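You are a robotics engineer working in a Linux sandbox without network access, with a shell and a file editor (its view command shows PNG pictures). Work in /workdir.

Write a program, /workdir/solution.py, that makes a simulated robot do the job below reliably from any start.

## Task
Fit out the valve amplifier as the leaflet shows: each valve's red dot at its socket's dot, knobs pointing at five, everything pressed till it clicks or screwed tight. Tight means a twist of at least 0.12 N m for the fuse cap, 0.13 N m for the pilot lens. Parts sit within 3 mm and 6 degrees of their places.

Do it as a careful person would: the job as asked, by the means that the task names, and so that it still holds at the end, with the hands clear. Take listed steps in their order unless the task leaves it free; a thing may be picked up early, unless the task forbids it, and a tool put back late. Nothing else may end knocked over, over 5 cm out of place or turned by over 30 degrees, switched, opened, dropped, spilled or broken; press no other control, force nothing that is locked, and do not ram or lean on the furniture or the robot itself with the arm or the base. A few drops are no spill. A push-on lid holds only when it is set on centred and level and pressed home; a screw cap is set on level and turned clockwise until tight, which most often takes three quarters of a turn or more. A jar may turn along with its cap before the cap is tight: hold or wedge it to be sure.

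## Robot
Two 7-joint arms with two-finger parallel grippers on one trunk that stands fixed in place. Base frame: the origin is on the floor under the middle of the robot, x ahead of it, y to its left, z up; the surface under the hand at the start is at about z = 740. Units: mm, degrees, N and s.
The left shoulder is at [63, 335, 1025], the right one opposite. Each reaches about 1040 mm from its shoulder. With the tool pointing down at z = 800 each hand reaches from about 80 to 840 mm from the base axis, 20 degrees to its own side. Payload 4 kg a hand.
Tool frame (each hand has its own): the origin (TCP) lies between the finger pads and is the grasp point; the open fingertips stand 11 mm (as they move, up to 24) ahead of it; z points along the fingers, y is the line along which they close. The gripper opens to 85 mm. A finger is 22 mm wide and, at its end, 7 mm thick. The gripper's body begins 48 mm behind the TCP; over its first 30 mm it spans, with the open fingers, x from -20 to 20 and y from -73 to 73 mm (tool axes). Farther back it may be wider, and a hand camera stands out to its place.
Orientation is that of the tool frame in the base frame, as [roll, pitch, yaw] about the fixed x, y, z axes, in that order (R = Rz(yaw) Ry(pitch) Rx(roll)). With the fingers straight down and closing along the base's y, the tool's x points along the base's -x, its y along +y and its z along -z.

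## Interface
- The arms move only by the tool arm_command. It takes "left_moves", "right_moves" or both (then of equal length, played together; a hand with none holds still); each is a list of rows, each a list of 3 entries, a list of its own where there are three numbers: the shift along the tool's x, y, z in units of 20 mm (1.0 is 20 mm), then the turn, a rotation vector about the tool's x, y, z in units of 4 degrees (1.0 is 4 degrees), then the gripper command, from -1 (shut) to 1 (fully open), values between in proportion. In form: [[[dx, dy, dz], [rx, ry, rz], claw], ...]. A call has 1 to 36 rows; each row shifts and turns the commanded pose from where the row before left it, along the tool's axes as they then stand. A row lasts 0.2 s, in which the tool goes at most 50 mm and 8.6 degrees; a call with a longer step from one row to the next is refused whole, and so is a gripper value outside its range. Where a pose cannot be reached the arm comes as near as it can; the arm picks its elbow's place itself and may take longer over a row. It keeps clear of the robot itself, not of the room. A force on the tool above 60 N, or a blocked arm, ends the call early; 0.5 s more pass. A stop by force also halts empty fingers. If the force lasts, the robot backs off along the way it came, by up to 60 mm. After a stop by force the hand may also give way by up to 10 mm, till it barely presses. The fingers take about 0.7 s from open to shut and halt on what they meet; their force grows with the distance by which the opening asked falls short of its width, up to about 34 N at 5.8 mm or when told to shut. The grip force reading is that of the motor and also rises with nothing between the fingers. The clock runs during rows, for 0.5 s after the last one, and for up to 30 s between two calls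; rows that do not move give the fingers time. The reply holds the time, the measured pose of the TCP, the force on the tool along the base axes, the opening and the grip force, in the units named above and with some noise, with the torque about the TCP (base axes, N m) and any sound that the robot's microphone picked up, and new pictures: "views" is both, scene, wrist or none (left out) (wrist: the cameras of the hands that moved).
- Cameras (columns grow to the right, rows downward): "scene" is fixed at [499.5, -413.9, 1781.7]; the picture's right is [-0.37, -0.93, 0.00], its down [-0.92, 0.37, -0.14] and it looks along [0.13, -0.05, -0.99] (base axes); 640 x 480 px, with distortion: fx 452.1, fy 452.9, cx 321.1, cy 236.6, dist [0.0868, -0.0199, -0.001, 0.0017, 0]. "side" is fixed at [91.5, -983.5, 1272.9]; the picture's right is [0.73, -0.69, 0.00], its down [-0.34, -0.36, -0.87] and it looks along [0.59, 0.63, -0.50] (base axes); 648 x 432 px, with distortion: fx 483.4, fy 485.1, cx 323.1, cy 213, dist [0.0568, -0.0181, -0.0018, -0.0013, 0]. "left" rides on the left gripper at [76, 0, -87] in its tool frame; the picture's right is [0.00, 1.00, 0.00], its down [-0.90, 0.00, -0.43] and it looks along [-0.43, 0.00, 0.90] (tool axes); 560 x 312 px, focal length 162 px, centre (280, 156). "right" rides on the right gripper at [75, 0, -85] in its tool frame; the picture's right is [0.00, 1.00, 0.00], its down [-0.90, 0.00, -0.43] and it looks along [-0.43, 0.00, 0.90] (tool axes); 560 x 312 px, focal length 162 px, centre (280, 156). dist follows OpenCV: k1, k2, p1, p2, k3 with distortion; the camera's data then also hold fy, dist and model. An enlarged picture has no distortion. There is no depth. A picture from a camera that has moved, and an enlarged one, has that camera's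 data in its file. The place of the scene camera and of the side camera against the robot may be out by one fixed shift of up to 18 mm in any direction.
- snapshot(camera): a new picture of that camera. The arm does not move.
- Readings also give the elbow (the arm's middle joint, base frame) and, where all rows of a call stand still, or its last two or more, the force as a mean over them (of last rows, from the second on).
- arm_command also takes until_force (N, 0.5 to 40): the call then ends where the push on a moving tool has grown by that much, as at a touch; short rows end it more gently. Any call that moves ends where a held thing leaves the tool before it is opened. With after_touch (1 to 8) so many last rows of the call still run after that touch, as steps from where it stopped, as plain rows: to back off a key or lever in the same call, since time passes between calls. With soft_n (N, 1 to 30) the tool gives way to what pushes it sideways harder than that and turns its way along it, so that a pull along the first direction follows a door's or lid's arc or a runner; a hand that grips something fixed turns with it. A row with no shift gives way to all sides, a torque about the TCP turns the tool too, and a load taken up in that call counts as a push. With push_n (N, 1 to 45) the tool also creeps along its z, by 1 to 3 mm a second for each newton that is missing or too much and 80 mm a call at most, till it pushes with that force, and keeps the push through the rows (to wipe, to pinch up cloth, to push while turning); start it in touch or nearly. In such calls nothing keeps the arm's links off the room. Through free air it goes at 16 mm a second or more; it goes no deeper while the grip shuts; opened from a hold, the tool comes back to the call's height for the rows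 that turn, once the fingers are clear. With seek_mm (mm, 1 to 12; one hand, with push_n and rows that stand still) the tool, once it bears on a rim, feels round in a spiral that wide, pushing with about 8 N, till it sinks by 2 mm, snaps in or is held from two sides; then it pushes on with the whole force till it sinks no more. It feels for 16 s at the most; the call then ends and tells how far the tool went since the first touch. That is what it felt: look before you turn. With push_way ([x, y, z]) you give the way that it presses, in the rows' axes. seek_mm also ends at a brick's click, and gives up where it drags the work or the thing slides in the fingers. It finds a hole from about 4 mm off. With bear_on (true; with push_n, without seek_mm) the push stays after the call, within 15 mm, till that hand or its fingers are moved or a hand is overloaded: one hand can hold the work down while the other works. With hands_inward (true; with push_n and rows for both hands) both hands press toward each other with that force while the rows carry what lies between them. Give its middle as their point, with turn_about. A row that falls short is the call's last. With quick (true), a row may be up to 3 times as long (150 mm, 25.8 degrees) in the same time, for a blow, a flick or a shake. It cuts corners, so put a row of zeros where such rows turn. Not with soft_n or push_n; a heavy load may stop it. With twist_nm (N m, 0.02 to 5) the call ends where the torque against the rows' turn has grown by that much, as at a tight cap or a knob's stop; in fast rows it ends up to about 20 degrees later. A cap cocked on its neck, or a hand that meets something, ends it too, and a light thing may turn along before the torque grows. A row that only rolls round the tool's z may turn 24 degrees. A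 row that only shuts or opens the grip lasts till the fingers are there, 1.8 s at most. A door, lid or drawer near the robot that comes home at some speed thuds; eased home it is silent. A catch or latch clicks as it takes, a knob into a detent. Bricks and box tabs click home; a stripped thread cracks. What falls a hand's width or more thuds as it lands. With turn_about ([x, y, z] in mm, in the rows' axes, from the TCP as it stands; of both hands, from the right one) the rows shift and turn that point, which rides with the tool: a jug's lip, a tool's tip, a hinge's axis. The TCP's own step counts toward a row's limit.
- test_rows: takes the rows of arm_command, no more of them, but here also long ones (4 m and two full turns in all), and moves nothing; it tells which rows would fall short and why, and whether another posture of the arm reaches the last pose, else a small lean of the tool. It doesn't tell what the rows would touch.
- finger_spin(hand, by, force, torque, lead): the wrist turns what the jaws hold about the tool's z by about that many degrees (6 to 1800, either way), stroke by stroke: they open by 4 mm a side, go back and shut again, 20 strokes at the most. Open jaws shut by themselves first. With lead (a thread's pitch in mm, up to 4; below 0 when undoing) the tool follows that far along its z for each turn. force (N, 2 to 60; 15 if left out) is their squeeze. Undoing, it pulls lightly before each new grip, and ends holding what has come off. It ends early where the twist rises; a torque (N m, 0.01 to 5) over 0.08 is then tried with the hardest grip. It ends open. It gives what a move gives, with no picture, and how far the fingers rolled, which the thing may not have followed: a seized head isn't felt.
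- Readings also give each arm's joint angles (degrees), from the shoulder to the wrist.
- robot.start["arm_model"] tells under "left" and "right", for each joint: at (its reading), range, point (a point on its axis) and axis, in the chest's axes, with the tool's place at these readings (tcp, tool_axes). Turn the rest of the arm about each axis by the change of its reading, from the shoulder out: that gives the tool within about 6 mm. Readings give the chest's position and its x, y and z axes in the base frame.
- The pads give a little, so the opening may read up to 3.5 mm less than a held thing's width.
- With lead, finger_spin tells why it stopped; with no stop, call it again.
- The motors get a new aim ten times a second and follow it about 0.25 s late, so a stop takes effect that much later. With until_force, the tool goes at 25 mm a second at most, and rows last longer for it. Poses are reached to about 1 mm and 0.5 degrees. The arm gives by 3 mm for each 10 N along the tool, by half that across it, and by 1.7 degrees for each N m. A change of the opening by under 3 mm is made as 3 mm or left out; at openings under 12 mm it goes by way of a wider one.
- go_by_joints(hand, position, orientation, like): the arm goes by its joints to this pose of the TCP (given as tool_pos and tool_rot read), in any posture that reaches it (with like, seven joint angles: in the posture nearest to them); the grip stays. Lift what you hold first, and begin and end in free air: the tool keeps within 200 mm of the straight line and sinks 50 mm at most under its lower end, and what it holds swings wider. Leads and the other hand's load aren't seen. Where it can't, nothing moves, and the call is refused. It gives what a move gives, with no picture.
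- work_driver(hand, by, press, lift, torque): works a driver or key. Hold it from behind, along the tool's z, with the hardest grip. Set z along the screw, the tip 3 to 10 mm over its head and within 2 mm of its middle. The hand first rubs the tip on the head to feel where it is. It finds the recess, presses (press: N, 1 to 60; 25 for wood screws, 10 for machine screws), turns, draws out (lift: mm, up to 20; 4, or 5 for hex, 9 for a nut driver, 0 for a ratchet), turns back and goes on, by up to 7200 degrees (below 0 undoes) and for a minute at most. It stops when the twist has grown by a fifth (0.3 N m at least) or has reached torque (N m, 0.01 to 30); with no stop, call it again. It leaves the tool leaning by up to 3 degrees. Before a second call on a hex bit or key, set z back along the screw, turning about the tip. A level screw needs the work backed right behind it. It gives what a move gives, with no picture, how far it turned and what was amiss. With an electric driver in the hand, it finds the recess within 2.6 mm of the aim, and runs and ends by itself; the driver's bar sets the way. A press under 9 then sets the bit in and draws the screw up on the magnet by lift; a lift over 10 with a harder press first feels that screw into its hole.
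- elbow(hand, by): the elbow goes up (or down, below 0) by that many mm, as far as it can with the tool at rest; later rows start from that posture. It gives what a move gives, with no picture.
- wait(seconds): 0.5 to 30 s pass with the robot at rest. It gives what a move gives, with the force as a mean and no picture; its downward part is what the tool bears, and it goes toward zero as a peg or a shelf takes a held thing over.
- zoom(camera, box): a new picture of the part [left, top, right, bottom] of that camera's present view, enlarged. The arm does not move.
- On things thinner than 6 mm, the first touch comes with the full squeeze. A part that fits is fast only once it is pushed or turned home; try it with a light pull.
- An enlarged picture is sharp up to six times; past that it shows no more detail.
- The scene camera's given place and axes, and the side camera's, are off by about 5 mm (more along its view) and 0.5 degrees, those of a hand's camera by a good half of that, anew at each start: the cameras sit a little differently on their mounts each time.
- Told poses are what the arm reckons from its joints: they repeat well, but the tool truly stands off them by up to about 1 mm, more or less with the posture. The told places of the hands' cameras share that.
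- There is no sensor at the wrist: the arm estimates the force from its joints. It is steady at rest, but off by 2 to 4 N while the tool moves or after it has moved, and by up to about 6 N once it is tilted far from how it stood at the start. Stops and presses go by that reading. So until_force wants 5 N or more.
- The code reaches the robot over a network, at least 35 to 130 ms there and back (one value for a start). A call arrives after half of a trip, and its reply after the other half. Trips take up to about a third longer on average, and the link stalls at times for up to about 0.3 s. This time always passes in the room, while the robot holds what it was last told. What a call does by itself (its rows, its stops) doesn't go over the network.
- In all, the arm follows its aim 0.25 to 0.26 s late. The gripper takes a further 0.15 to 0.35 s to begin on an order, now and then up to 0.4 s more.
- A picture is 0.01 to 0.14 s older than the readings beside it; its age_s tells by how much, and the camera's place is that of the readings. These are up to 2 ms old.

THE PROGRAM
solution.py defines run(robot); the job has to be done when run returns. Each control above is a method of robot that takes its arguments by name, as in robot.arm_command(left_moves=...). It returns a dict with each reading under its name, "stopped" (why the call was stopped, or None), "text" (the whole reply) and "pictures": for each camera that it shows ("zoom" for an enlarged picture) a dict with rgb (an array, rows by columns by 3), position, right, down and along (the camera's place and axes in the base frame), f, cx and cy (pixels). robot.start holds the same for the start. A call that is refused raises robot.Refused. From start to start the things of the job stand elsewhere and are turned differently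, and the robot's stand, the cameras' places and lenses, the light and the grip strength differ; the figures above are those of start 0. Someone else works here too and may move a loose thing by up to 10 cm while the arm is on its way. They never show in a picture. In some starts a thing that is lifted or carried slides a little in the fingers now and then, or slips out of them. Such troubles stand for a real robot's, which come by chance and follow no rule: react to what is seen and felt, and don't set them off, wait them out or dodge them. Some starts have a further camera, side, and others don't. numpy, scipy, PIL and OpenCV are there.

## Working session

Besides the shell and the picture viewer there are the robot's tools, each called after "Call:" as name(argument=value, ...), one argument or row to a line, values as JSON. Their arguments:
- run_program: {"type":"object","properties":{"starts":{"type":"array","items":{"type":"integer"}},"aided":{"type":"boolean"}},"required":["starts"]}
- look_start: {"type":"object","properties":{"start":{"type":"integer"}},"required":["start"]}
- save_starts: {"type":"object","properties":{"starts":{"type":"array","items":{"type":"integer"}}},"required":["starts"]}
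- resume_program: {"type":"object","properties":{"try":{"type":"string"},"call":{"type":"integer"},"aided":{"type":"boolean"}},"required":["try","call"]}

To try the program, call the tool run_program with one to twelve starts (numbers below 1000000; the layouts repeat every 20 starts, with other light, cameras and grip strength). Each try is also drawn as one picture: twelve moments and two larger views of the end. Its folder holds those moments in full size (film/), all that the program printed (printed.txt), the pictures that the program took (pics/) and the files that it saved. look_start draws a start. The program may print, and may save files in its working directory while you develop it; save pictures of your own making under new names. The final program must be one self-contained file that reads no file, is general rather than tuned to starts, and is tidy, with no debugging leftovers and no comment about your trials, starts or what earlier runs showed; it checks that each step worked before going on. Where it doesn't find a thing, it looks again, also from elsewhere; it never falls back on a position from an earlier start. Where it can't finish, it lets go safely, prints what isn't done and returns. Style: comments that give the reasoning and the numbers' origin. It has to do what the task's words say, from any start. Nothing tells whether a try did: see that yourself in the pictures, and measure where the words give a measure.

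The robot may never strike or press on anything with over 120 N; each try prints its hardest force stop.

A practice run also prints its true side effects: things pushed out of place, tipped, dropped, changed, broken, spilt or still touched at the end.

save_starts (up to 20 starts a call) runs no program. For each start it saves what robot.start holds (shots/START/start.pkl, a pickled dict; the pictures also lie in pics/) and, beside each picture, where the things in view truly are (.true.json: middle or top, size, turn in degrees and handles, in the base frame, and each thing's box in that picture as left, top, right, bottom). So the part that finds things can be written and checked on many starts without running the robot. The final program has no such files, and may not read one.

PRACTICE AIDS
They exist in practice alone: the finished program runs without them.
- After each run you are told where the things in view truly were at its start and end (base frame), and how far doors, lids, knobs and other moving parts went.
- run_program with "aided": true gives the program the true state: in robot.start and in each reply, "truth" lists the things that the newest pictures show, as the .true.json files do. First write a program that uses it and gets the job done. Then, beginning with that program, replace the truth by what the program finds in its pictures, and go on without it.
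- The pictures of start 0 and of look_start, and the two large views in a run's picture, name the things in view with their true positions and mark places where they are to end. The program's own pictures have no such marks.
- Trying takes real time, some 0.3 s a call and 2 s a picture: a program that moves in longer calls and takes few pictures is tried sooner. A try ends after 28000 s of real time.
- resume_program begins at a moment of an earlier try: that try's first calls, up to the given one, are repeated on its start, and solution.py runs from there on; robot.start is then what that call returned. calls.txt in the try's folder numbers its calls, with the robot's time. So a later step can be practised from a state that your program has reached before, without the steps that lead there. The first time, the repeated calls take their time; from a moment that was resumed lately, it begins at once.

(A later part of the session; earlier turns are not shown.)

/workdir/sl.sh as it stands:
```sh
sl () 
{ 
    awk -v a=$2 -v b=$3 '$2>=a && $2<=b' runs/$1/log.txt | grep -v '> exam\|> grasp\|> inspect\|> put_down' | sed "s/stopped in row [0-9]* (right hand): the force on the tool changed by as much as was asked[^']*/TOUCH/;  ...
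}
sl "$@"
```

```bash
cd /workdir && for x in "039_start168 301" "039_start168 334" "042_start212 138"; do set -- $x; W=170 ./sl.sh $1 $(($2-24)) $2 | grep -v 'exam\|make_room\|look_ag\|STOCK' | tail -7; echo; done; grep -h -A1 'INHAND \(power\|rect\)' runs/03[89]*/log.txt runs/04[027]*/log.txt | grep -B1 "until_force': 5" | grep -v '^--' | paste - - | sed "s/ valve//g; s/array//g; s/'//g; s/  */ /g; s/\[ /[/g; s/stopped in.*//; s/arm_co.*5}//; s/[()]//g" | cut -d' ' -f3- | cut -c1-150 | awk '{$1="";$2="";print}' | head -40
```

```text
289 INHAND power A [112.4 -20.1 -0.] w 29.3 [(([1.2, 2.2, -22.3]), -90.0, 10)] yaw 180
290 {until_force: 8} [793.4 -490.2 918.7] F [-0.5 2.9 3.1] w 29.3 [TOUCH]
290 ! install the power touches too early, so it has slid in the fingers
290 > recover the power touches too early, so it has slid in the fingers
293 INHAND power A [97.5 -19.7 -0.] w 29.3 [(([1.7, 3. , -22.1]), -105.0, 12)] yaw 165
294 {until_force: 5} [443.6 -564.1 851.9] F [1.5 2.1 2.3] w 29.3 [TOUCH]
301 ! put_down the power did not stay where it was put

322 {until_force: 8} [441.1 -629.1 769.6] F [0.3 -0.7 -1.1] w 53.2 []
326 INHAND power A [-149.7 62. -0.2] w 31.2 [(([-1.2, -0.5, 2.]), -160.0, 2)] yaw -150
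327 {until_force: 5} [455.9 -562.1 800.1] F [-1.9 0.9 4.7] w 31.2 [TOUCH]
329 MOVED pointer knob [515.0, -560.0, 750.0] -169.0 0 -> [524.0, -561.0, 750.0] -153.0 0
334 ! put_down the power did not stay where it was put
334 ! restage the power did not stay where it was put
334 > recover the power did not stay where it was put

124 {until_force: 8} [644.9 -124.8 769.7] F [-1.4 3.3 -0.4] w 53.1 []
129 INHAND rectifier A [-134.8 70.2 -0.] w 28.8 [(([2.2, 2.3, -0.8]), 44.0, 4)] yaw -135
130 {until_force: 5} [454.6 -536.2 793.3] F [-3. 0.7 1.9] w 28.8 [TOUCH]
132 MOVED rectifier [399.0, -582.0, 756.0] 150.0 93 -> [391.0, -577.0, 756.0] 149.0 94
138 ! put_down the rectifier did not stay where it was put
138 ! restage the rectifier did not stay where it was put
138 > recover the rectifier did not stay where it was put

  rectifier A [-135.1 54. 0.2] w 28.5 [[-0.6, -1. , 0.3], 61.0, 1] yaw -135 171 134 [452.4 -561. 807.2] F [-0.1 -1. 1.6] w 28.5 [
  power A [-150.1 62. 0.1] w 31.5 [[-0.7, -0.4, 1.2], 51.0, 1] yaw -150 242 210 [455.8 -563.9 800.6] F [0.1 -1.7 2.7] w 31.5 [
  power A [-134.8 54.2 0.1] w 31.5 [[-0.5, -0.7, 1.4], 69.0, 1] yaw -135 179 151 [430. -561.2 803.4] F [1. 3.6 1.6] w 31.5 [
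  power A [59.8 79.9 0.2] w 31.3 [[0.6, 0.2, 1.3], -97.0, 0] yaw 60 213 187 [461.2 -609.3 810.1] F [0.2 -0.3 -0.8] w 31.3 [
  rectifier A [75.1 70.1 0. ] w 32.3 [[0.4, 4. , 0.1], -4.0, 3] yaw 75 177 139 [441.5 -582.8 771.2] F [-0.3 -1.8 -1. ] w 32.3 [
  power A [-149.8 61.9 -0.3] w 31.6 [[-0.3, -0.3, 1.9], 54.0, 0] yaw -150 218 183 [456.4 -562.2 801. ] F [-0.2 2.1 3.1] w 31.6 [
  power A [59.8 89.9 -0.2] w 31.2 [[1.1, 1.6, 0.6], 83.0, 1] yaw 60 282 266 [436.7 -607. 806.5] F [-2.2 -2.1 -0.7] w 31.2 [
  power A [97.5 -19.7 -0. ] w 29.3 [[1.7, 3. , -22.1], -105.0, 12] yaw 165 304 294 [443.6 -564.1 851.9] F [1.5 2.1 2.3] w 29.3 [
  power A [-149.7 62. -0.2] w 31.2 [[-1.2, -0.5, 2. ], -160.0, 2] yaw -150 337 327 [455.9 -562.1 800.1] F [-1.9 0.9 4.7] w 31.2 [
  power A [-150.1 62. 0. ] w 31.6 [[-0.6, -0.8, 1.2], 6.0, 1] yaw -150 371 363 [456.9 -561.8 801.1] F [1.4 1.7 2.6] w 31.6 [
  rectifier A [46. 13.5 -0. ] w 28.8 [[-0.6, -0.6, -0.1], -46.0, 94] yaw 46 149 119 [388.5 -574.9 770.8] F [-0.3 0.2 -0.9] w 28.8 [
  rectifier A [89.9 62.2 -0.2] w 28.8 [[-0.2, 0.9, 0.9], -158.0, 0] yaw 90 174 143 [443.9 -558.7 794. ] F [2.6 -1.7 -0.5] w 28.8 [
  power A [-135. 69.9 -0. ] w 31.6 [[-0.6, -0.5, 1. ], 82.0, 0] yaw -120 225 198 [457.3 -531.7 800.7] F [0.7 0.9 1.3] w 31.6 [
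  rectifier A [75.1 79.8 0. ] w 28.5 [[0.4, 0.8, 1. ], -93.0, 1] yaw 75 166 123 [439.4 -562.9 790.5] F [-4.1 4.8 -2.1] w 28.5 [
  power A [44.9 90. 0. ] w 31.5 [[0.3, 0.6, 1.2], -98.0, 2] yaw 75 216 173 [453.8 -710.7 794.4] F [-7. 4.3 -1.7] w 31.5 [the right forearm
  rectifier A [-138.7 -4. -30. ] w 28.1 [[-0.7, -0.2, -0.8], 139.0, 94] yaw 41 167 122 [322.4 -757.3 777. ] F [-0.3 -1.4 0.3] w 28.1 [
  rectifier A [90.2 61.9 -0.1] w 28.9 [[0.3, 0.5, 0.2], -68.0, 0] yaw 90 195 146 [444.6 -532.8 794.3] F [2.2 -1.9 2.7] w 28.9 [
  power A [90. 62.1 -0.2] w 31.6 [[-0.4, -0.1, 1.9], -68.0, 1] yaw 90 236 186 [445.1 -534.9 801.3] F [2.5 -1.6 5.6] w 31.6 [
  rectifier A [-130.2 -3.7 0.1] w 32.5 [[-0.7, -1.2, -1.8], 151.0, 92] yaw 48 152 121 [404.7 -557.7 773.6] F [1.2 1.6 1. ] w 32.5 [
  rectifier A [-150.1 62. 0. ] w 28.3 [[-1.5, -0.8, 0.1], 42.0, 1] yaw -150 178 145 [432.9 -587.5 795. ] F [-0.9 1.6 1.5] w 28.3 [
  power A [-150. 62. 0.1] w 31.6 [[-0.9, -1.6, 0.9], 52.0, 2] yaw -150 240 202 [432. -588.4 801. ] F [-0.6 1.7 2.9] w 31.6 [
  rectifier A [-134.9 70. -0. ] w 33.3 [[-1.1, 0. , 1.3], 51.0, 2] yaw -150 169 123 [458.1 -607.8 771.1] F [-0.5 -0.4 -0.6] w 33.3 [
  power A [-135. 69.9 0.3] w 31.2 [[-2.3, -2.1, -3.8], 57.0, 0] yaw -150 242 188 [457. -607.4 805.4] F [0.1 -0.8 -1.1] w 31.2 [
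  rectifier A [-134.8 70.2 -0. ] w 28.8 [[2.2, 2.3, -0.8], 44.0, 4] yaw -135 168 130 [454.6 -536.2 793.3] F [-3. 0.7 1.9] w 28.8 [
  rectifier A [89.9 61.8 -0.2] w 28.8 [[0.6, 2.1, 0.9], -17.0, 1] yaw 90 255 193 [444.4 -559.8 794.4] F [-1.6 1.1 0.6] w 28.8 [
  rectifier A [-135.1 79.9 -0.2] w 28.5 [[0.4, -0.2, 1.9], -12.0, 1] yaw -135 311 221 [431.1 -585.4 789.3] F [3. -3.2 -0.4] w 28.5 [
  power A [-149.8 62.1 -0. ] w 31.5 [[-0.5, -0.5, -0.8], 52.0, 1] yaw -150 363 273 [432.4 -589.3 802.7] F [-0.3 -2.2 0.7] w 31.5 [
  power A [-135. 80.1 0.1] w 31.5 [[-0.3, -1.2, 0.9], -22.0, 0] yaw -135 400 310 [429.4 -584.7 796.7] F [1.9 -5. 0.3] w 31.5 [
  power A [-150.1 -61.9 -0.3] w 31.6 [[2.1, 0.7, 0.2], -129.0, 1] yaw 30 191 162 [434. -550.9 802.5] F [-1.1 2.3 3.5] w 31.6 [
  power A [75.1 79.8 -0. ] w 31.6 [[-0.4, 2.4, 1. ], -83.0, 0] yaw 75 232 204 [442. -559.1 797.4] F [1. 1.9 -1.2] w 31.6 [
  rectifier A [-135. 80. 0.] w 28.8 [[0.1, -0.3, 1.1], -113.0, 0] yaw -135 148 146 [429.9 -585.5 790.1] F [2.3 -4.5 2.4] w 28.8 [hardest pr
  power A [-149.7 61.9 -0. ] w 31.5 [[0.4, -0.8, 0.9], -38.0, 1] yaw -150 200 194 [431.9 -588.8 801.4] F [1.5 -1.8 2.2] w 31.5 [hardest pre
  power A [-150.1 61.8 -0.1] w 31.5 [[0.6, -1. , -0.7], -38.0, 1] yaw -150 249 233 [431.6 -588. 802.2] F [2.2 -3. 0.5] w 31.5 [hardest pres
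  power A [-149.8 62. 0. ] w 31.5 [[-0.1, -1.3, -0.7], 52.0, 0] yaw -150 295 283 [430.5 -589. 803.1] F [0.4 -3.1 0.9] w 31.5 [hardest press
  power A [-135. 70.1 -0.1] w 31.6 [[-1.3, -1.8, 1.9], -82.0, 1] yaw -150 185 185 [459. -532.1 799.1] F [-0.3 2.2 1.7] w 31.6 [
  power A [-134.9 70. 0.1] w 31.6 [[-1.1, -1.3, 2.6], 84.0, 1] yaw -120 244 248 [457.7 -532.3 799.7] F [-0.2 -1. -0.6] w 31.6 [
  power A [-149.9 61.9 -0.3] w 31.6 [[-0.3, -0.8, 1.1], 53.0, 0] yaw -150 137 147 [432.4 -563.6 801.5] F [0.4 -0.2 -0.5] w 31.6 [
  power A [-149.8 61.8 -0.1] w 31.3 [[-1.2, -0.6, 1.9], 177.0, 1] yaw -150 244 215 [455.9 -563.1 800.3] F [-0.7 -1.2 0. ] w 31.3 [
  power A [-135. 79.9 0.2] w 31.6 [[2. , 2.2, -0.1], 65.0, 1] yaw -135 295 261 [455.5 -558.9 800.5] F [0.1 -0.6 -0.5] w 31.6 [
  power A [75.2 62.1 0. ] w 31.6 [[0.4, 0.9, 1.6], 142.0, 1] yaw 75 346 310 [440.5 -584.6 813.9] F [0.9 1.5 -0.4] w 31.6 [
```

```bash
cd /workdir; ls; wc -l src/*; cat mk.sh; cat dev/resume.txt; cat src/50_arm.py
```

```text
b.sh
dev
exp
fallback1.py
hs.sh
lg.sh
mk.sh
mont.py
pics
rect.py
rl.sh
runs
shots
sl.sh
solution.py
src
src_bak1
start0
v
    16 src/00_head.py
    65 src/10_base.py
   161 src/20_shapes.py
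    55 src/25_parts.py
   205 src/30_pictures.py
   300 src/40_bench.py
    50 src/45_relief.py
   141 src/50_arm.py
   148 src/55_holds.py
   313 src/60_looking.py
   218 src/70_moving.py
   274 src/80_fitting.py
    19 src/90_run.py
  1965 total
#!/bin/bash
# solution.py = src/*.py ; with arguments, exp/ARG.py are appended (dev hooks / experiments)
cd /workdir
python3 - "$@" <<'PY'
import glob,sys
parts=[open(f).read().strip('\n') for f in sorted(glob.glob('src/*.py'))]
text='\n\n\n'.join(parts)+'\n'
open('dev/prog.py','w').write(text)
for a in sys.argv[1:]: text+='\n\n'+open(f'exp/{a}.py').read()
open('solution.py','w').write(text)
import runpy; assert 'run' in runpy.run_path('solution.py') or print('no run') or 1
PY
047_start213 113
# ---------------------------------------------------------------- the arm


def fingertip(width):
    """How far the fingertips stand ahead of the TCP: they swing on links 57 mm long."""
    return np.sqrt(57.15 ** 2 - (width / 2 - 5.5) ** 2) - 32.5


@functools.lru_cache(None)
def fingers(width):
    tip, solids = fingertip(width), []
    for side in (-1, 1):
        for half, thickness, back in ((11, 8, (0, 18)), (11, 11, (18, 28)), (12, 14, (28, 38)), (19.5, 14, (38, 62)),
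                                      (13.5, 23, (40, 45)), (13.5, 31, (45, 62))):
            solids.append(block((-half, half), (side * width / 2, side * (width / 2 + thickness)),
                                (tip - back[1], tip - back[0]), step=3 if half < 13 else 6))
    return Shape("fingers", *solids)


# The gripper's body, the wrist and the camera, in the tool's frame.
BODY = Shape("hand", block((-20, 20), (-66, 66), (-95, -48)), drum(-360, -78, 47), block((40, 100), (-26, 26), (-115, -72)))


@functools.lru_cache(None)
def hand_points(*widths):
    return np.concatenate([BODY.hull[::3]] + [fingers(round(w)).hull for w in widths])


class Arm:
    """The right arm. Rows are steps from the pose last asked for, so that pose is kept in `aim`."""

    def __init__(self, robot):
        self.robot, self.camera, self.clicked = robot, Camera(), False
        self.shunned = []  # poses at which a grip has failed
        self.read(robot.start)
        self.aim, self.opening = (self.position, self.axes), self.width
        self.first = Picture(robot.start["pictures"]["right"], self.camera)
        self.eye, self.eye_axes = (self.first.eye - self.position) @ self.axes, self.axes.T @ self.first.axes
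        model, chest = robot.start["arm_model"]["right"], np.array(robot.start["chest position"])
        base, shoulder, _, elbow, _, wrist, _ = np.array(model["point"])
        shoulder = vec(*base[:2], shoulder[2])
        self.shoulder = chest + shoulder @ np.array(robot.start["chest axes"])
        self.nimble = self.shoulder + vec(450, -150, -50)  # here the joints are in the middle of their ranges
        self.links = np.linalg.norm([elbow - shoulder, wrist - elbow, model["tcp"] - wrist], axis=1)

    def read(self, reply):
        self.position = np.array(reply["right_tool_pos"], float)
        self.axes = Rotation.from_euler("xyz", reply["right_tool_rot"], degrees=True).as_matrix()
        self.width, self.force = reply["right_width"], np.array(reply["right_force"])
        self.stopped, self.clock = reply["stopped"] or "", reply["clock"]
        self.clicked |= "heard: snap" in reply["text"]
        return reply

    def wrist_joints(self, positions, axes):
        """Reach to spare, and about the last three joints' angles with the elbow up."""
        upper, fore, hand = self.links
        fingers_way = axes[..., 2]
        line = positions - hand * fingers_way - self.shoulder
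        distance = np.linalg.norm(line, axis=-1, keepdims=True)
        side = unit(np.cross(UP, line))
        bend = np.arccos(np.clip((distance ** 2 + fore ** 2 - upper ** 2) / (2 * distance * fore), -1, 1))
        forearm = unit(line) * np.cos(bend) + np.cross(side, unit(line)) * np.sin(bend)
        hinge = unit(np.cross(forearm, fingers_way))

        def angle(a, b, about):
            return np.degrees(np.arctan2(np.sum(np.cross(a, b) * about, -1), np.sum(a * b, -1)))

        spare = np.minimum(upper + fore - distance[..., 0], distance[..., 0] - 270)
        return spare, angle(side, hinge, -forearm), angle(forearm, fingers_way, hinge), angle(hinge, -axes[..., 1], -fingers_way)

    def reaches(self, positions, axes, slack=1.0):
        """The limits are 175, 117 and 175 degrees; the arm picks its elbow itself, hence the margins."""
        spare, q5, q6, q7 = self.wrist_joints(positions, axes)
        return (spare > 5 * slack) & (np.abs(q5) < 125 - 15 * slack) & (q6 > 18 + 8 * slack) & (q6 < 116 - 4 * slack) & (np.abs(q7) < 170 - 15 * slack)

    def send(self, rows, **options):
        claw = float(np.clip(self.opening / 42.5 - 1, -1, 1))
        self.read(self.robot.arm_command(right_moves=[[*row, claw] for row in rows], views="none", **options))
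        if self.stopped or "push_n" in options:
            self.aim = self.position, self.axes

    def rest(self, rows=1, **options):
        self.send([[[0, 0, 0], [0, 0, 0]]] * rows, **options)

    def follow(self, poses, step=40.0, **options):
        """Goes through the poses in straight lines. Returns False if a stop ended that early."""
        rows, (position, axes) = [], self.aim
        for goal, goal_axes in poses:
            turning = Rotation.from_matrix(axes.T @ goal_axes).as_rotvec()
            n = int(max(np.linalg.norm(goal - position) / step, np.degrees(np.linalg.norm(turning)) / 8.4)) + 1
            for _ in range(n):
                rows.append([(axes.T @ (goal - position) / n / 20).tolist(), (np.degrees(turning) / n / 4).tolist()])
                axes = axes @ Rotation.from_rotvec(turning / n).as_matrix()
            position = goal
        rows += [[[0, 0, 0], [0, 0, 0]]] * 2  # the arm is still creeping half a second after its last step
        for first in range(0, len(rows), 36):
            self.send(rows[first:first + 36], **options)
            if self.stopped:
                return False
        # The joints stick by up to 0.7 mm either way, so a reading corrects the aim only in part.
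        error = Rotation.from_matrix(self.axes @ axes.T).as_rotvec()
        share = 0.3 if np.linalg.norm(self.position - position) < 4 and np.linalg.norm(error) < 0.04 else 1.0
        self.aim = position + share * (self.position - position), Rotation.from_rotvec(share * error).as_matrix() @ axes
        return True

    def go(self, position, axes=None, step=40.0, **options):
        """A short straight move that has to arrive."""
        if not self.follow([(position, self.aim[1] if axes is None else axes)], step, **options):
            raise Trouble(self.stopped)

    def by_joints(self, position, axes):
        """Goes to the pose in a fresh posture, when rows have led a joint to its limit."""
        line, (_, q5, q6, q7) = position - self.shoulder, self.wrist_joints(position, axes)
        try:
            self.read(self.robot.go_by_joints(
                hand="right", position=position.tolist(), orientation=Rotation.from_matrix(axes).as_euler("xyz", degrees=True).tolist(),
                like=[float(q) for q in (azimuth_of(line), 45, 0, 70, q5, q6, q7)]))
        except self.robot.Refused as refusal:
            raise Trouble(str(refusal)) from refusal
        self.aim = self.position, self.axes

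    def feel(self, position, force=6.0):
        """Creeps toward the position; tells whether it touched something on the way."""
        return not self.follow([(position, self.aim[1])], 2.0, until_force=force)

    def press(self, force, rows=10, **options):
        """Pushes straight down, giving way sideways so that the part finds its own line."""
        self.rest(rows, push_n=force, push_way=(self.axes.T @ -UP).tolist(), **options)

    def grip(self, opening):
        self.opening = opening
        self.rest()

    def picture(self, point=None, across=170.0):
        """An enlarged picture that is `across` mm high at the point."""
        seen = ((point - self.position) @ self.axes - self.eye) @ self.eye_axes
        scale, whole = self.first.f / max(seen[2], 1), vec(*self.first.rgb.shape[1::-1])
        half = whole / 2 * np.clip(across * scale / whole[1], 1 / 6, 1)
        middle = np.clip(self.first.centre + scale * seen[:2], half, whole - half)
        reply = self.robot.zoom(camera="right", box=[*(middle - half).tolist(), *(middle + half).tolist()])
        return Picture(reply["pictures"]["zoom"], self.camera, Thing(fingers(round(self.width)), self.position, self.axes))
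```

```bash
cd /workdir; cat src/00_head.py src/10_base.py src/60_looking.py
```

```text
"""Fits out the valve amplifier with the right arm, in the leaflet's order.

Every thing is a small model of convex solids. The same models are matched to the hand camera's
pictures, tell what hides what, and make a height map that the hand is kept above.
Units: mm, degrees, N.
"""
import collections
import contextlib
import functools
import itertools

import cv2
import numpy as np
from scipy import ndimage
from scipy.optimize import least_squares
from scipy.spatial.transform import Rotation
UP = np.array([0.0, 0.0, 1.0])


class Trouble(Exception):
    """A step did not work; the caller looks again and tries once more."""

    def __init__(self, text, *lost):
        super().__init__(text)
        self.lost = lost  # the things that may no longer be where they were


def vec(*values):
    return np.array(values, float)


def unit(v):
    return v / (np.linalg.norm(v, axis=-1, keepdims=True) + 1e-12)


def ramp(x, low, high):
    return np.clip((x - low) / (high - low), 0, 1)


def turn(axis, degrees):
    return Rotation.from_rotvec(unit(np.asarray(axis, float)) * np.radians(degrees)).as_matrix()


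def level(azimuth):
    """The level unit vector (or vectors) with this azimuth."""
    a = np.radians(azimuth)
    return np.stack([np.cos(a), np.sin(a), 0 * a], -1)


def azimuth_of(v):
    return np.degrees(np.arctan2(v[1], v[0]))


def wrap(degrees, about=0.0):
    return (degrees - about + 180) % 360 - 180 + about


def angle_between(a, b):
    return np.degrees(np.arccos(np.clip(unit(a) @ unit(b), -1, 1)))


def grid(*ranges):
    """All combinations of the given values, one to a row."""
    return np.stack(np.meshgrid(*ranges, indexing="ij"), -1).reshape(-1, len(ranges)).astype(float)


def attitude(heading, pitch=0.0, roll=0.0):
    """The tool's axes. With pitch and roll zero the fingers point down and the camera is on the
    side of `heading`. Pitch swings the fingers toward that side and keeps the closing line level;
    roll tips the closing line."""
    angles = np.stack(np.broadcast_arrays(heading, roll, np.negative(pitch)), -1)
    turnings = Rotation.from_euler("ZXY", angles.reshape(-1, 3), degrees=True).as_matrix()
    return turnings.reshape(*angles.shape, 3) * [1, -1, -1]


def angles_of(axes):
    """Heading, pitch and roll: the inverse of attitude()."""
    heading = azimuth_of(axes[:, 1]) + 90
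    roll = -np.degrees(np.arcsin(np.clip(axes[2, 1], -1, 1)))
    fingers = (turn(UP, heading) @ turn([1, 0, 0], roll)).T @ axes[:, 2]
    return vec(wrap(heading), np.degrees(np.arctan2(fingers[0], -fingers[2])), roll)
# ---------------------------------------------------------------- getting about and looking


def red_dots(picture):
    """The middles of the small round red patches, in pixels."""
    r, g = np.float32(picture.rgb.transpose(2, 0, 1)[:2])
    count, labels, boxes, _ = cv2.connectedComponentsWithStats(np.uint8((r - g > 0.3 * (r + g + 10)) & (r > 90)))
    found = []
    for i in range(1, count):
        x, y, w, h, area = boxes[i]
        if area >= max(12, 0.6 * w * h) and min(x, y) > 3 and x + w < r.shape[1] - 3 and y + h < r.shape[0] - 3:
            near = np.s_[y - 3:y + h + 3, x - 3:x + w + 3]
            redness, inside = (r - g)[near], labels[near] == i
            weight = ramp(redness, np.median(redness[~inside]), np.percentile(redness[inside], 70))
            found.append(vec(*ndimage.center_of_mass(weight * ndimage.binary_dilation(inside, iterations=2))[::-1]) + (x - 3, y - 3))
    return np.array(found).reshape(-1, 2)


def seated(home, socket_dot, picture):
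    """The fitted valve as a picture from the front shows it, or None. The socket holds its foot, so
    its two dots, measured against the socket's, give its turn and its lean to within a degree."""
    shape, pixels = home.shape, red_dots(picture)
    glass = np.linalg.norm(shape.solids[-1].corners[0, :2])
    dots = np.array([(shape.dot[0] + 1, 0, shape.dot[1]), (0.8 * glass, 0, shape.length - 0.13 * glass)])
    offs = np.array([min(picture.on_level(pixels, point[2]) - point, key=np.linalg.norm, default=99 * UP)
                     for point in (socket_dot, *home.at(dots))])
    if np.linalg.norm(offs, axis=1).max() > 9:
        return None

    def posed(turning):
        return Thing(shape, home.foot, Rotation.from_rotvec(turning).as_matrix() @ home.axes)

    rays = unit(home.at(dots) + offs[1:] - offs[0] - picture.eye)
    return posed(least_squares(lambda x: np.cross(posed(x).at(dots) - picture.eye, rays).ravel(), np.zeros(3)).x)


def chassis_in(pictures, level_z):
    """The chassis, from the pattern of the six red dots at its sockets; None if no picture has it."""
    best, least = None, 6 * 4.0
    for picture in pictures:
        dots = picture.on_level(red_dots(picture), level_z + PLATE)
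        for first, third in itertools.permutations(dots, 2):
            guess = upright(CHASSIS, 0 * UP, azimuth_of(first - third) - 90)
            guess.foot = (first + third) / 2 - guess.at(SOCKET_DOTS[1])
            misfit = np.linalg.norm(guess.at(SOCKET_DOTS)[:, None] - dots, axis=-1).min(1).sum()
            if misfit < least and abs(guess.yaw) < 90:  # the pattern is the same from behind
                best, least = guess, misfit
    return best


def calibrate(chassis, pictures, camera):
    """Finds the chassis' place and the camera's error together, from the dots seen from all round."""
    seen = []
    for picture in pictures:
        pixels = red_dots(picture)
        off = np.linalg.norm(picture.on_level(pixels, chassis.foot[2])[:, None] - chassis.at(SOCKET_DOTS), axis=-1)
        if (off.min(1) < 16).any():
            seen.append((picture, pixels[off.min(1) < 16], off.argmin(1)[off.min(1) < 16]))

    def misses(x):
        dots = upright(CHASSIS, x[6:9], x[9]).at(SOCKET_DOTS)
        for picture in pictures:
            picture.correct(x[:6])
        return np.concatenate([(p.on_level(pixels, x[8]) - dots[which])[:, :2].ravel() for p, pixels, which in seen])

    result = least_squares(misses, np.r_[camera.error, chassis.foot, chassis.yaw], loss="soft_l1", f_scale=0.3)
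    if len(seen) < 4 or np.median(np.abs(misses(result.x))) > 1:
        raise Trouble("the sockets' dots don't agree between the pictures")
    camera.error, chassis = result.x[:6], upright(CHASSIS, result.x[6:9], result.x[9])
    # The plate is the colour reference: a warm grey, with 5 % more red and 14 % less blue than green.
    plate = chassis.at(np.insert(grid(np.arange(-90, 20, 6), np.arange(-170, 170, 6)), 2, 0, 1))
    colours = [p.rgb[tuple(np.int32(p.pixels(plate[p.shows(plate)])).T[::-1])] for p, _, _ in seen]
    camera.neutral = (np.median(np.concatenate(colours), 0) + 3) * np.exp([-0.05, 0, 0.145])
    return chassis


class Scout:
    """Moves the hand about above the bench and keeps the knowledge of the bench up to date."""

    def __init__(self, robot):
        self.robot, self.arm = robot, Arm(robot)
        self.bench, self.reliefs = None, {}
        self.held = self.hold = self.taken = None  # the part in the tool's frame, the hold, the part as it was found
        self.shifted, self.dead_ends = set(), []  # the shapes that have been pushed; parts that lay where they could not be taken

    def relief(self, *but):
        if not self.bench:
            return Relief(740)  # the level that the robot is told
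        key = (*self.bench.things(*but), self.bench.clutter.tobytes())
        if key not in self.reliefs:
            self.reliefs = {**dict(list(self.reliefs.items())[-3:]), key: Relief(self.bench.level, key[:-1], self.bench.clutter)}
        return self.reliefs[key]

    def route(self, start, end, points, relief):
        """Poses that lead from above one pose to above the other, 22 mm clear of everything. To keep
        within its joints the hand may turn either way round, tilt early or late, and draw in toward
        the robot at either end before it turns."""
        begin, finish = np.r_[start[0], angles_of(start[1])], np.r_[end[0], angles_of(end[1])]
        short = wrap(finish[3] - begin[3])
        pulls = sorted(grid((0, 120, 240), (0, 120, 240), (0, 35, -35)), key=lambda p: np.abs(p).sum())
        for (first, last, veer), swing, power in itertools.product(pulls, (short, short - np.sign(short) * 360), (1, 3, 1 / 3)):
            finish[3] = begin[3] + swing
            inner = [pose + np.r_[pull * level(azimuth_of(self.arm.shoulder - pose[:3]) + veer), 0, 0, 0] for pose, pull in ((begin, first), (finish, last))]
            stops, rows = [begin, *inner, finish], [begin]
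            for a, b in zip(stops, stops[1:]):
                t = np.linspace(0, 1, int(np.ceil(max(np.linalg.norm((b - a)[:3]) / 30, np.abs(b - a)[3:].sum() / 7))) + 1)[1:, None]
                rows += list(a + (b - a) * t ** vec(1, 1, 1, 1, power, power))
            positions, axes = np.array(rows)[:, :3], attitude(*np.array(rows).T[3:])
            low = positions[:, 2] + (points @ axes[:, 2].T).min(0) - relief.level - 25  # above a stray lying part
            z = positions[:, 2] + np.maximum(0, 22 - np.minimum(relief.gaps(points, positions, axes, 10), low))
            z = ndimage.maximum_filter1d(z, 3)
            positions[:, 2] = np.minimum(np.maximum.accumulate(z), np.maximum.accumulate(z[::-1])[::-1])
            last_joint = self.arm.wrist_joints(positions, axes)[3]
            if self.arm.reaches(positions, axes, 0)[1:].all() and (np.abs(np.diff(last_joint)) < 90).all():
                return list(zip(positions, axes))
        return None

    def outline(self):
        """Points on the hand and on what it holds, in the tool's frame."""
        if self.held:
            return np.r_[hand_points(self.arm.width), self.held.at(self.held.shape.hull[::3])]
        return hand_points(self.arm.width, self.arm.opening)

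    def rise(self):
        """Lifts the hand till its load is clear, or till its empty fingers are free to open and shut."""
        (position, axes), points = self.arm.aim, self.outline() if self.held else hand_points(0, 28, 56, 85)
        gap = self.relief().gaps(points, position[None], axes[None], 3)[0]
        if gap < 4:
            self.arm.go(position + UP * (6 - gap), step=20)

    def travel(self, position, axes):
        """Straight up, across, and straight down to the pose."""
        arm, relief, points = self.arm, self.relief(), self.outline()
        poses = self.route(arm.aim, (position, axes), points, relief)
        if not poses:
            middle = arm.nimble, attitude(-20, 10)
            legs = self.route(arm.aim, middle, points, relief), self.route(middle, (position, axes), points, relief)
            if not all(legs):
                raise Trouble("the arm has no way there")
            poses = legs[0] + legs[1]
        for way in (poses, poses[-1:]):
            if not arm.follow(way, 45):
                raise Trouble(arm.stopped)
            if np.linalg.norm(arm.position - poses[-1][0]) < 4 and Rotation.from_matrix(arm.axes @ axes.T).magnitude() < 0.04:
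                break
        else:
            arm.by_joints(*poses[-1])
        if np.linalg.norm(arm.aim[0] - position) > 1:
            arm.go(position, axes, 25)

    def look(self, point, across, *offsets, heading=0, pitch=15):
        """A picture of the point, with the camera at about the first of these offsets from it that
        can be had. Higher up, and nearer to the robot or farther from it, will do where the arm must."""
        arm = self.arm
        inward = -level(azimuth_of(point - arm.shoulder))
        choices = grid(range(len(offsets)), (1, 1.2, 1.5), (0, 40, -40, 90, -90, 160), range(-180, 180, 30), (-10, 5, 15, 25, 35, 45))
        eyes = point + np.array(offsets)[choices[:, 0].astype(int)] * choices[:, 1:2] + inward * choices[:, 2:3]
        known = {tuple(a): attitude(*a) for a in np.unique(choices[:, 3:], axis=0)}
        axes = np.array([known[tuple(a)] for a in choices[:, 3:]])
        positions = eyes - axes @ arm.eye
        seen = np.einsum("ni,nij->nj", unit(point - eyes), axes) @ arm.eye_axes
        # The fingers begin 12 degrees below the picture's middle.
        good = arm.reaches(positions, axes) & (seen[:, 1] < 0.03) & (seen[:, 2] > 0.85)
        cost = np.abs(choices[:, :3]) @ [1, 3, 0.03] + np.abs(wrap(choices[:, 3] - heading)) / (150 - 120 * bool(heading)) + np.abs(choices[:, 4] - pitch) / (40 - 30 * (pitch != 15))
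        for i in sorted(np.flatnonzero(good), key=lambda i: cost[i]):
            if self.relief().gaps(self.outline(), positions[i:i + 1], axes[i:i + 1], 10)[0] > 22:
                self.travel(positions[i], axes[i])
                return arm.picture(point, across)
        raise Trouble("the camera can't get there")

    def overviews(self, points):
        """Pictures of the bench from 360 mm above those of the points that the arm can get to."""
        self.arm.opening, pictures = 85, []
        for point in points:
            with contextlib.suppress(Trouble):
                pictures.append(self.look(point, 300, 360 * UP))
        return pictures

    def sweep(self, shift=0.0):
        """Twelve pictures that cover the right arm's part of the bench."""
        z = self.bench.level if self.bench else 740
        return self.overviews([vec(x + shift, y + shift, z) for x, ys in ((430, 1), (600, -1), (770, 1)) for y in (-830, -600, -370, -140)[::ys]])

    def find_chassis(self):
        for shift in (0, -50, 40):
            pictures = self.sweep(shift)
            chassis = chassis_in(pictures, 740)
            if chassis:
                break
        else:
            raise Trouble("the chassis is not to be seen")
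        self.bench, middle = Bench(chassis), chassis.at(SOCKET_DOTS.mean(0))
        # Turning the hand shows the camera's sideways error, tilting it the error in depth.
        close = [self.look(middle, 150, vec(*offset), heading=heading, pitch=pitch) for heading, pitch, offset in (
            (60, 15, (0, 20, 240)), (-90, 15, (0, -20, 240)), (0, 15, (0, 0, 175)), (0, 45, (-100, 0, 200)),
            (30, 45, (-80, -50, 200)), (0, -10, (55, 0, 200)), (180, 15, (-30, 0, 220)))]
        self.bench = Bench(calibrate(chassis, pictures + close, self.arm.camera))
        return pictures

    def close_look(self, thing, azimuths=(), border=0):
        """A close picture from straight above, or at a slant from the first azimuth with a clear view."""
        points = thing.at(UP * np.linspace(0.2, 1, 5)[:, None] * thing.shape.length)
        offsets = [level(a) * 140 + UP * (150 + thing.shape.length * thing.standing / 2) for a in azimuths]
        offsets.sort(key=lambda o: sum(t.hides(points, thing.middle + o).sum() for t in self.bench.things(thing)))
        above = UP * (190 + thing.shape.length * thing.standing / 2)
        return self.look(thing.middle, max(2.4 * thing.shape.size + border, 80), *offsets or [above])

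    def examine(self, part):
        """What close pictures make of a part: None if it isn't there."""
        self.arm.opening = 85
        found = self.study(part) if part.upset else self.measure(part)
        lies = found and abs(found.axes[2, 2]) < 0.5
        if found and (found.shape is CAN and lies or found.shape is CAP and (lies or part.upset)):
            ways = azimuth_of(found.axes[:, 2]) + vec(0, 180)[:, None] if lies else [vec(180, 120, -120, 60, -60)]
            if sum(top_likeness(found, self.close_look(found, way)) for way in ways) < 0:
                found.foot, found.axes = found.top, found.axes * [1, -1, -1]
        if found:
            found.checked, found.upset = True, part.upset and not found.standing
        return found

    def measure(self, part):
        """The place of a part that stands or lies about where it is thought to, and a standing valve's turn."""
        views, others, way = [self.close_look(part)], self.bench.things(part), azimuth_of(part.axes[:, 2])
        if part.shape.dot and part.standing:
            way = (with_dot(self.bench.recognise(part, views), views, others) or part).yaw
            views.append(self.close_look(part, way + vec(0, 20, -20, 180, 40, -40, 150, -150)))
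        elif part.shape.dot:
            views.append(self.close_look(part, way + vec(90, -90, 45, -45, 135, -135)))
        found = self.bench.recognise(part, views)
        score = found.score
        if score < LEAST_SCORE:
            return None
        if found.shape.dot and found.standing:
            rough, fine = with_dot(found, views, others), with_dot(centred(found, views[1]), views[1:], others)
            if not rough:
                return None
            head_on = fine and abs(unit((views[1].eye - found.middle)[:2]) @ rough.axes[:2, 0]) > 0.75
            found = upright(found.shape, found.foot, (fine if head_on else rough).yaw)
        found.score = score
        return found

    def study(self, part):
        """The pose of an upset part, from above and from three sides. Its score is its prominence."""
        bench = self.bench
        views = [self.close_look(part, ways, 60) for ways in [(), *(way + vec(0, 25, -25, 50, -50) for way in (180, 60, -60))]]
        found = bench.make_out(part, views)
        if found:
            found.score = prominence(found, views, bench.things(part, bench.ledge))
        return found if found and found.score > 0.25 else None

    def verify(self, part):
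        """Lists what close pictures make of the part in its stead, and returns that."""
        found = self.examine(part)
        self.bench.replace(part, found)
        return self.verify(found) if found and part.upset and found.shape.dot and found.standing else found

    def take_stock(self, pictures, widely=False, upset=False):
        """Finds what is missing in the pictures and checks each find from close by. A wrong find
        may have stood in the way of a right one, so the search is then made anew."""
        bench = self.bench
        for _ in range(8):
            bench.loose = [t for t in bench.loose if t.checked or t.shape not in KIT]
            bench.search(pictures, widely)
            for part in [t for t in bench.parts(*KIT) if not t.checked]:
                part.upset = upset
                found = self.verify(part)
                if not found:
                    bench.mistaken.append(part)
                elif found.shape is not part.shape:
                    rivals = [t for t in bench.parts(found.shape) if t.checked]
                    if len(rivals) + sum(t.shape is found.shape for t in bench.fitted) > KIT[found.shape]:
                        bench.mistaken.append(part)
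                        bench.replace(min(rivals, key=lambda t: t.score))
                if not found or found.shape is not part.shape:
                    break
            else:
                break
        bench.loose, bench.mistaken = [t for t in bench.loose if t.checked or t.shape not in KIT], []
        bench.map_clutter(pictures)

    def find_fallen(self, shape, pictures, near):
        """Looks for a missing part wherever something new has appeared, and lists the best match."""
        best = None
        for guess in self.bench.novelties(shape, pictures, near)[:4]:
            guess.upset = True
            found = self.examine(guess)
            if found and found.shape is shape and not any(overlap(found, t) for t in self.bench.parts(*KIT)):
                best = max(best or found, found, key=lambda t: t.score)
                if best.score > 0.6:
                    break
        if best:
            self.bench.loose.append(best)
            if shape.dot and best.standing:
                self.verify(best)
            self.bench.map_clutter(pictures)

    def look_again(self, lost, wanted=()):
        """Brings the knowledge of the bench up to date, till the lost things and all parts of the
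        wanted shapes are found: first round the lost things, then everywhere, then from other places."""
        bench, upset = self.bench, any(thing.upset for thing in lost)
        unknown = {shape: bench.missing(shape) - sum(t.shape is shape and t not in bench.loose for t in lost) for shape in {**HOLDERS, **KIT}}
        unknown.update(dict.fromkeys(wanted, 0))
        for shift, widely in ((None, False), (0, False), (-60, True)):
            pictures = self.overviews([bench.ground(t.middle[None])[0] for t in lost]) + (self.sweep(shift) if shift is not None else [])
            for thing in [*lost, *bench.gone(pictures)]:
                bench.replace(thing)
            if pictures:
                self.take_stock(pictures, widely, upset or widely)
                for shape in KIT if upset or shift is not None else []:
                    for _ in range(bench.missing(shape) - unknown[shape]):
                        self.find_fallen(shape, pictures, lost[0].middle if lost else bench.chassis.foot)
                if all(bench.missing(shape) <= count for shape, count in unknown.items()):
                    return
```

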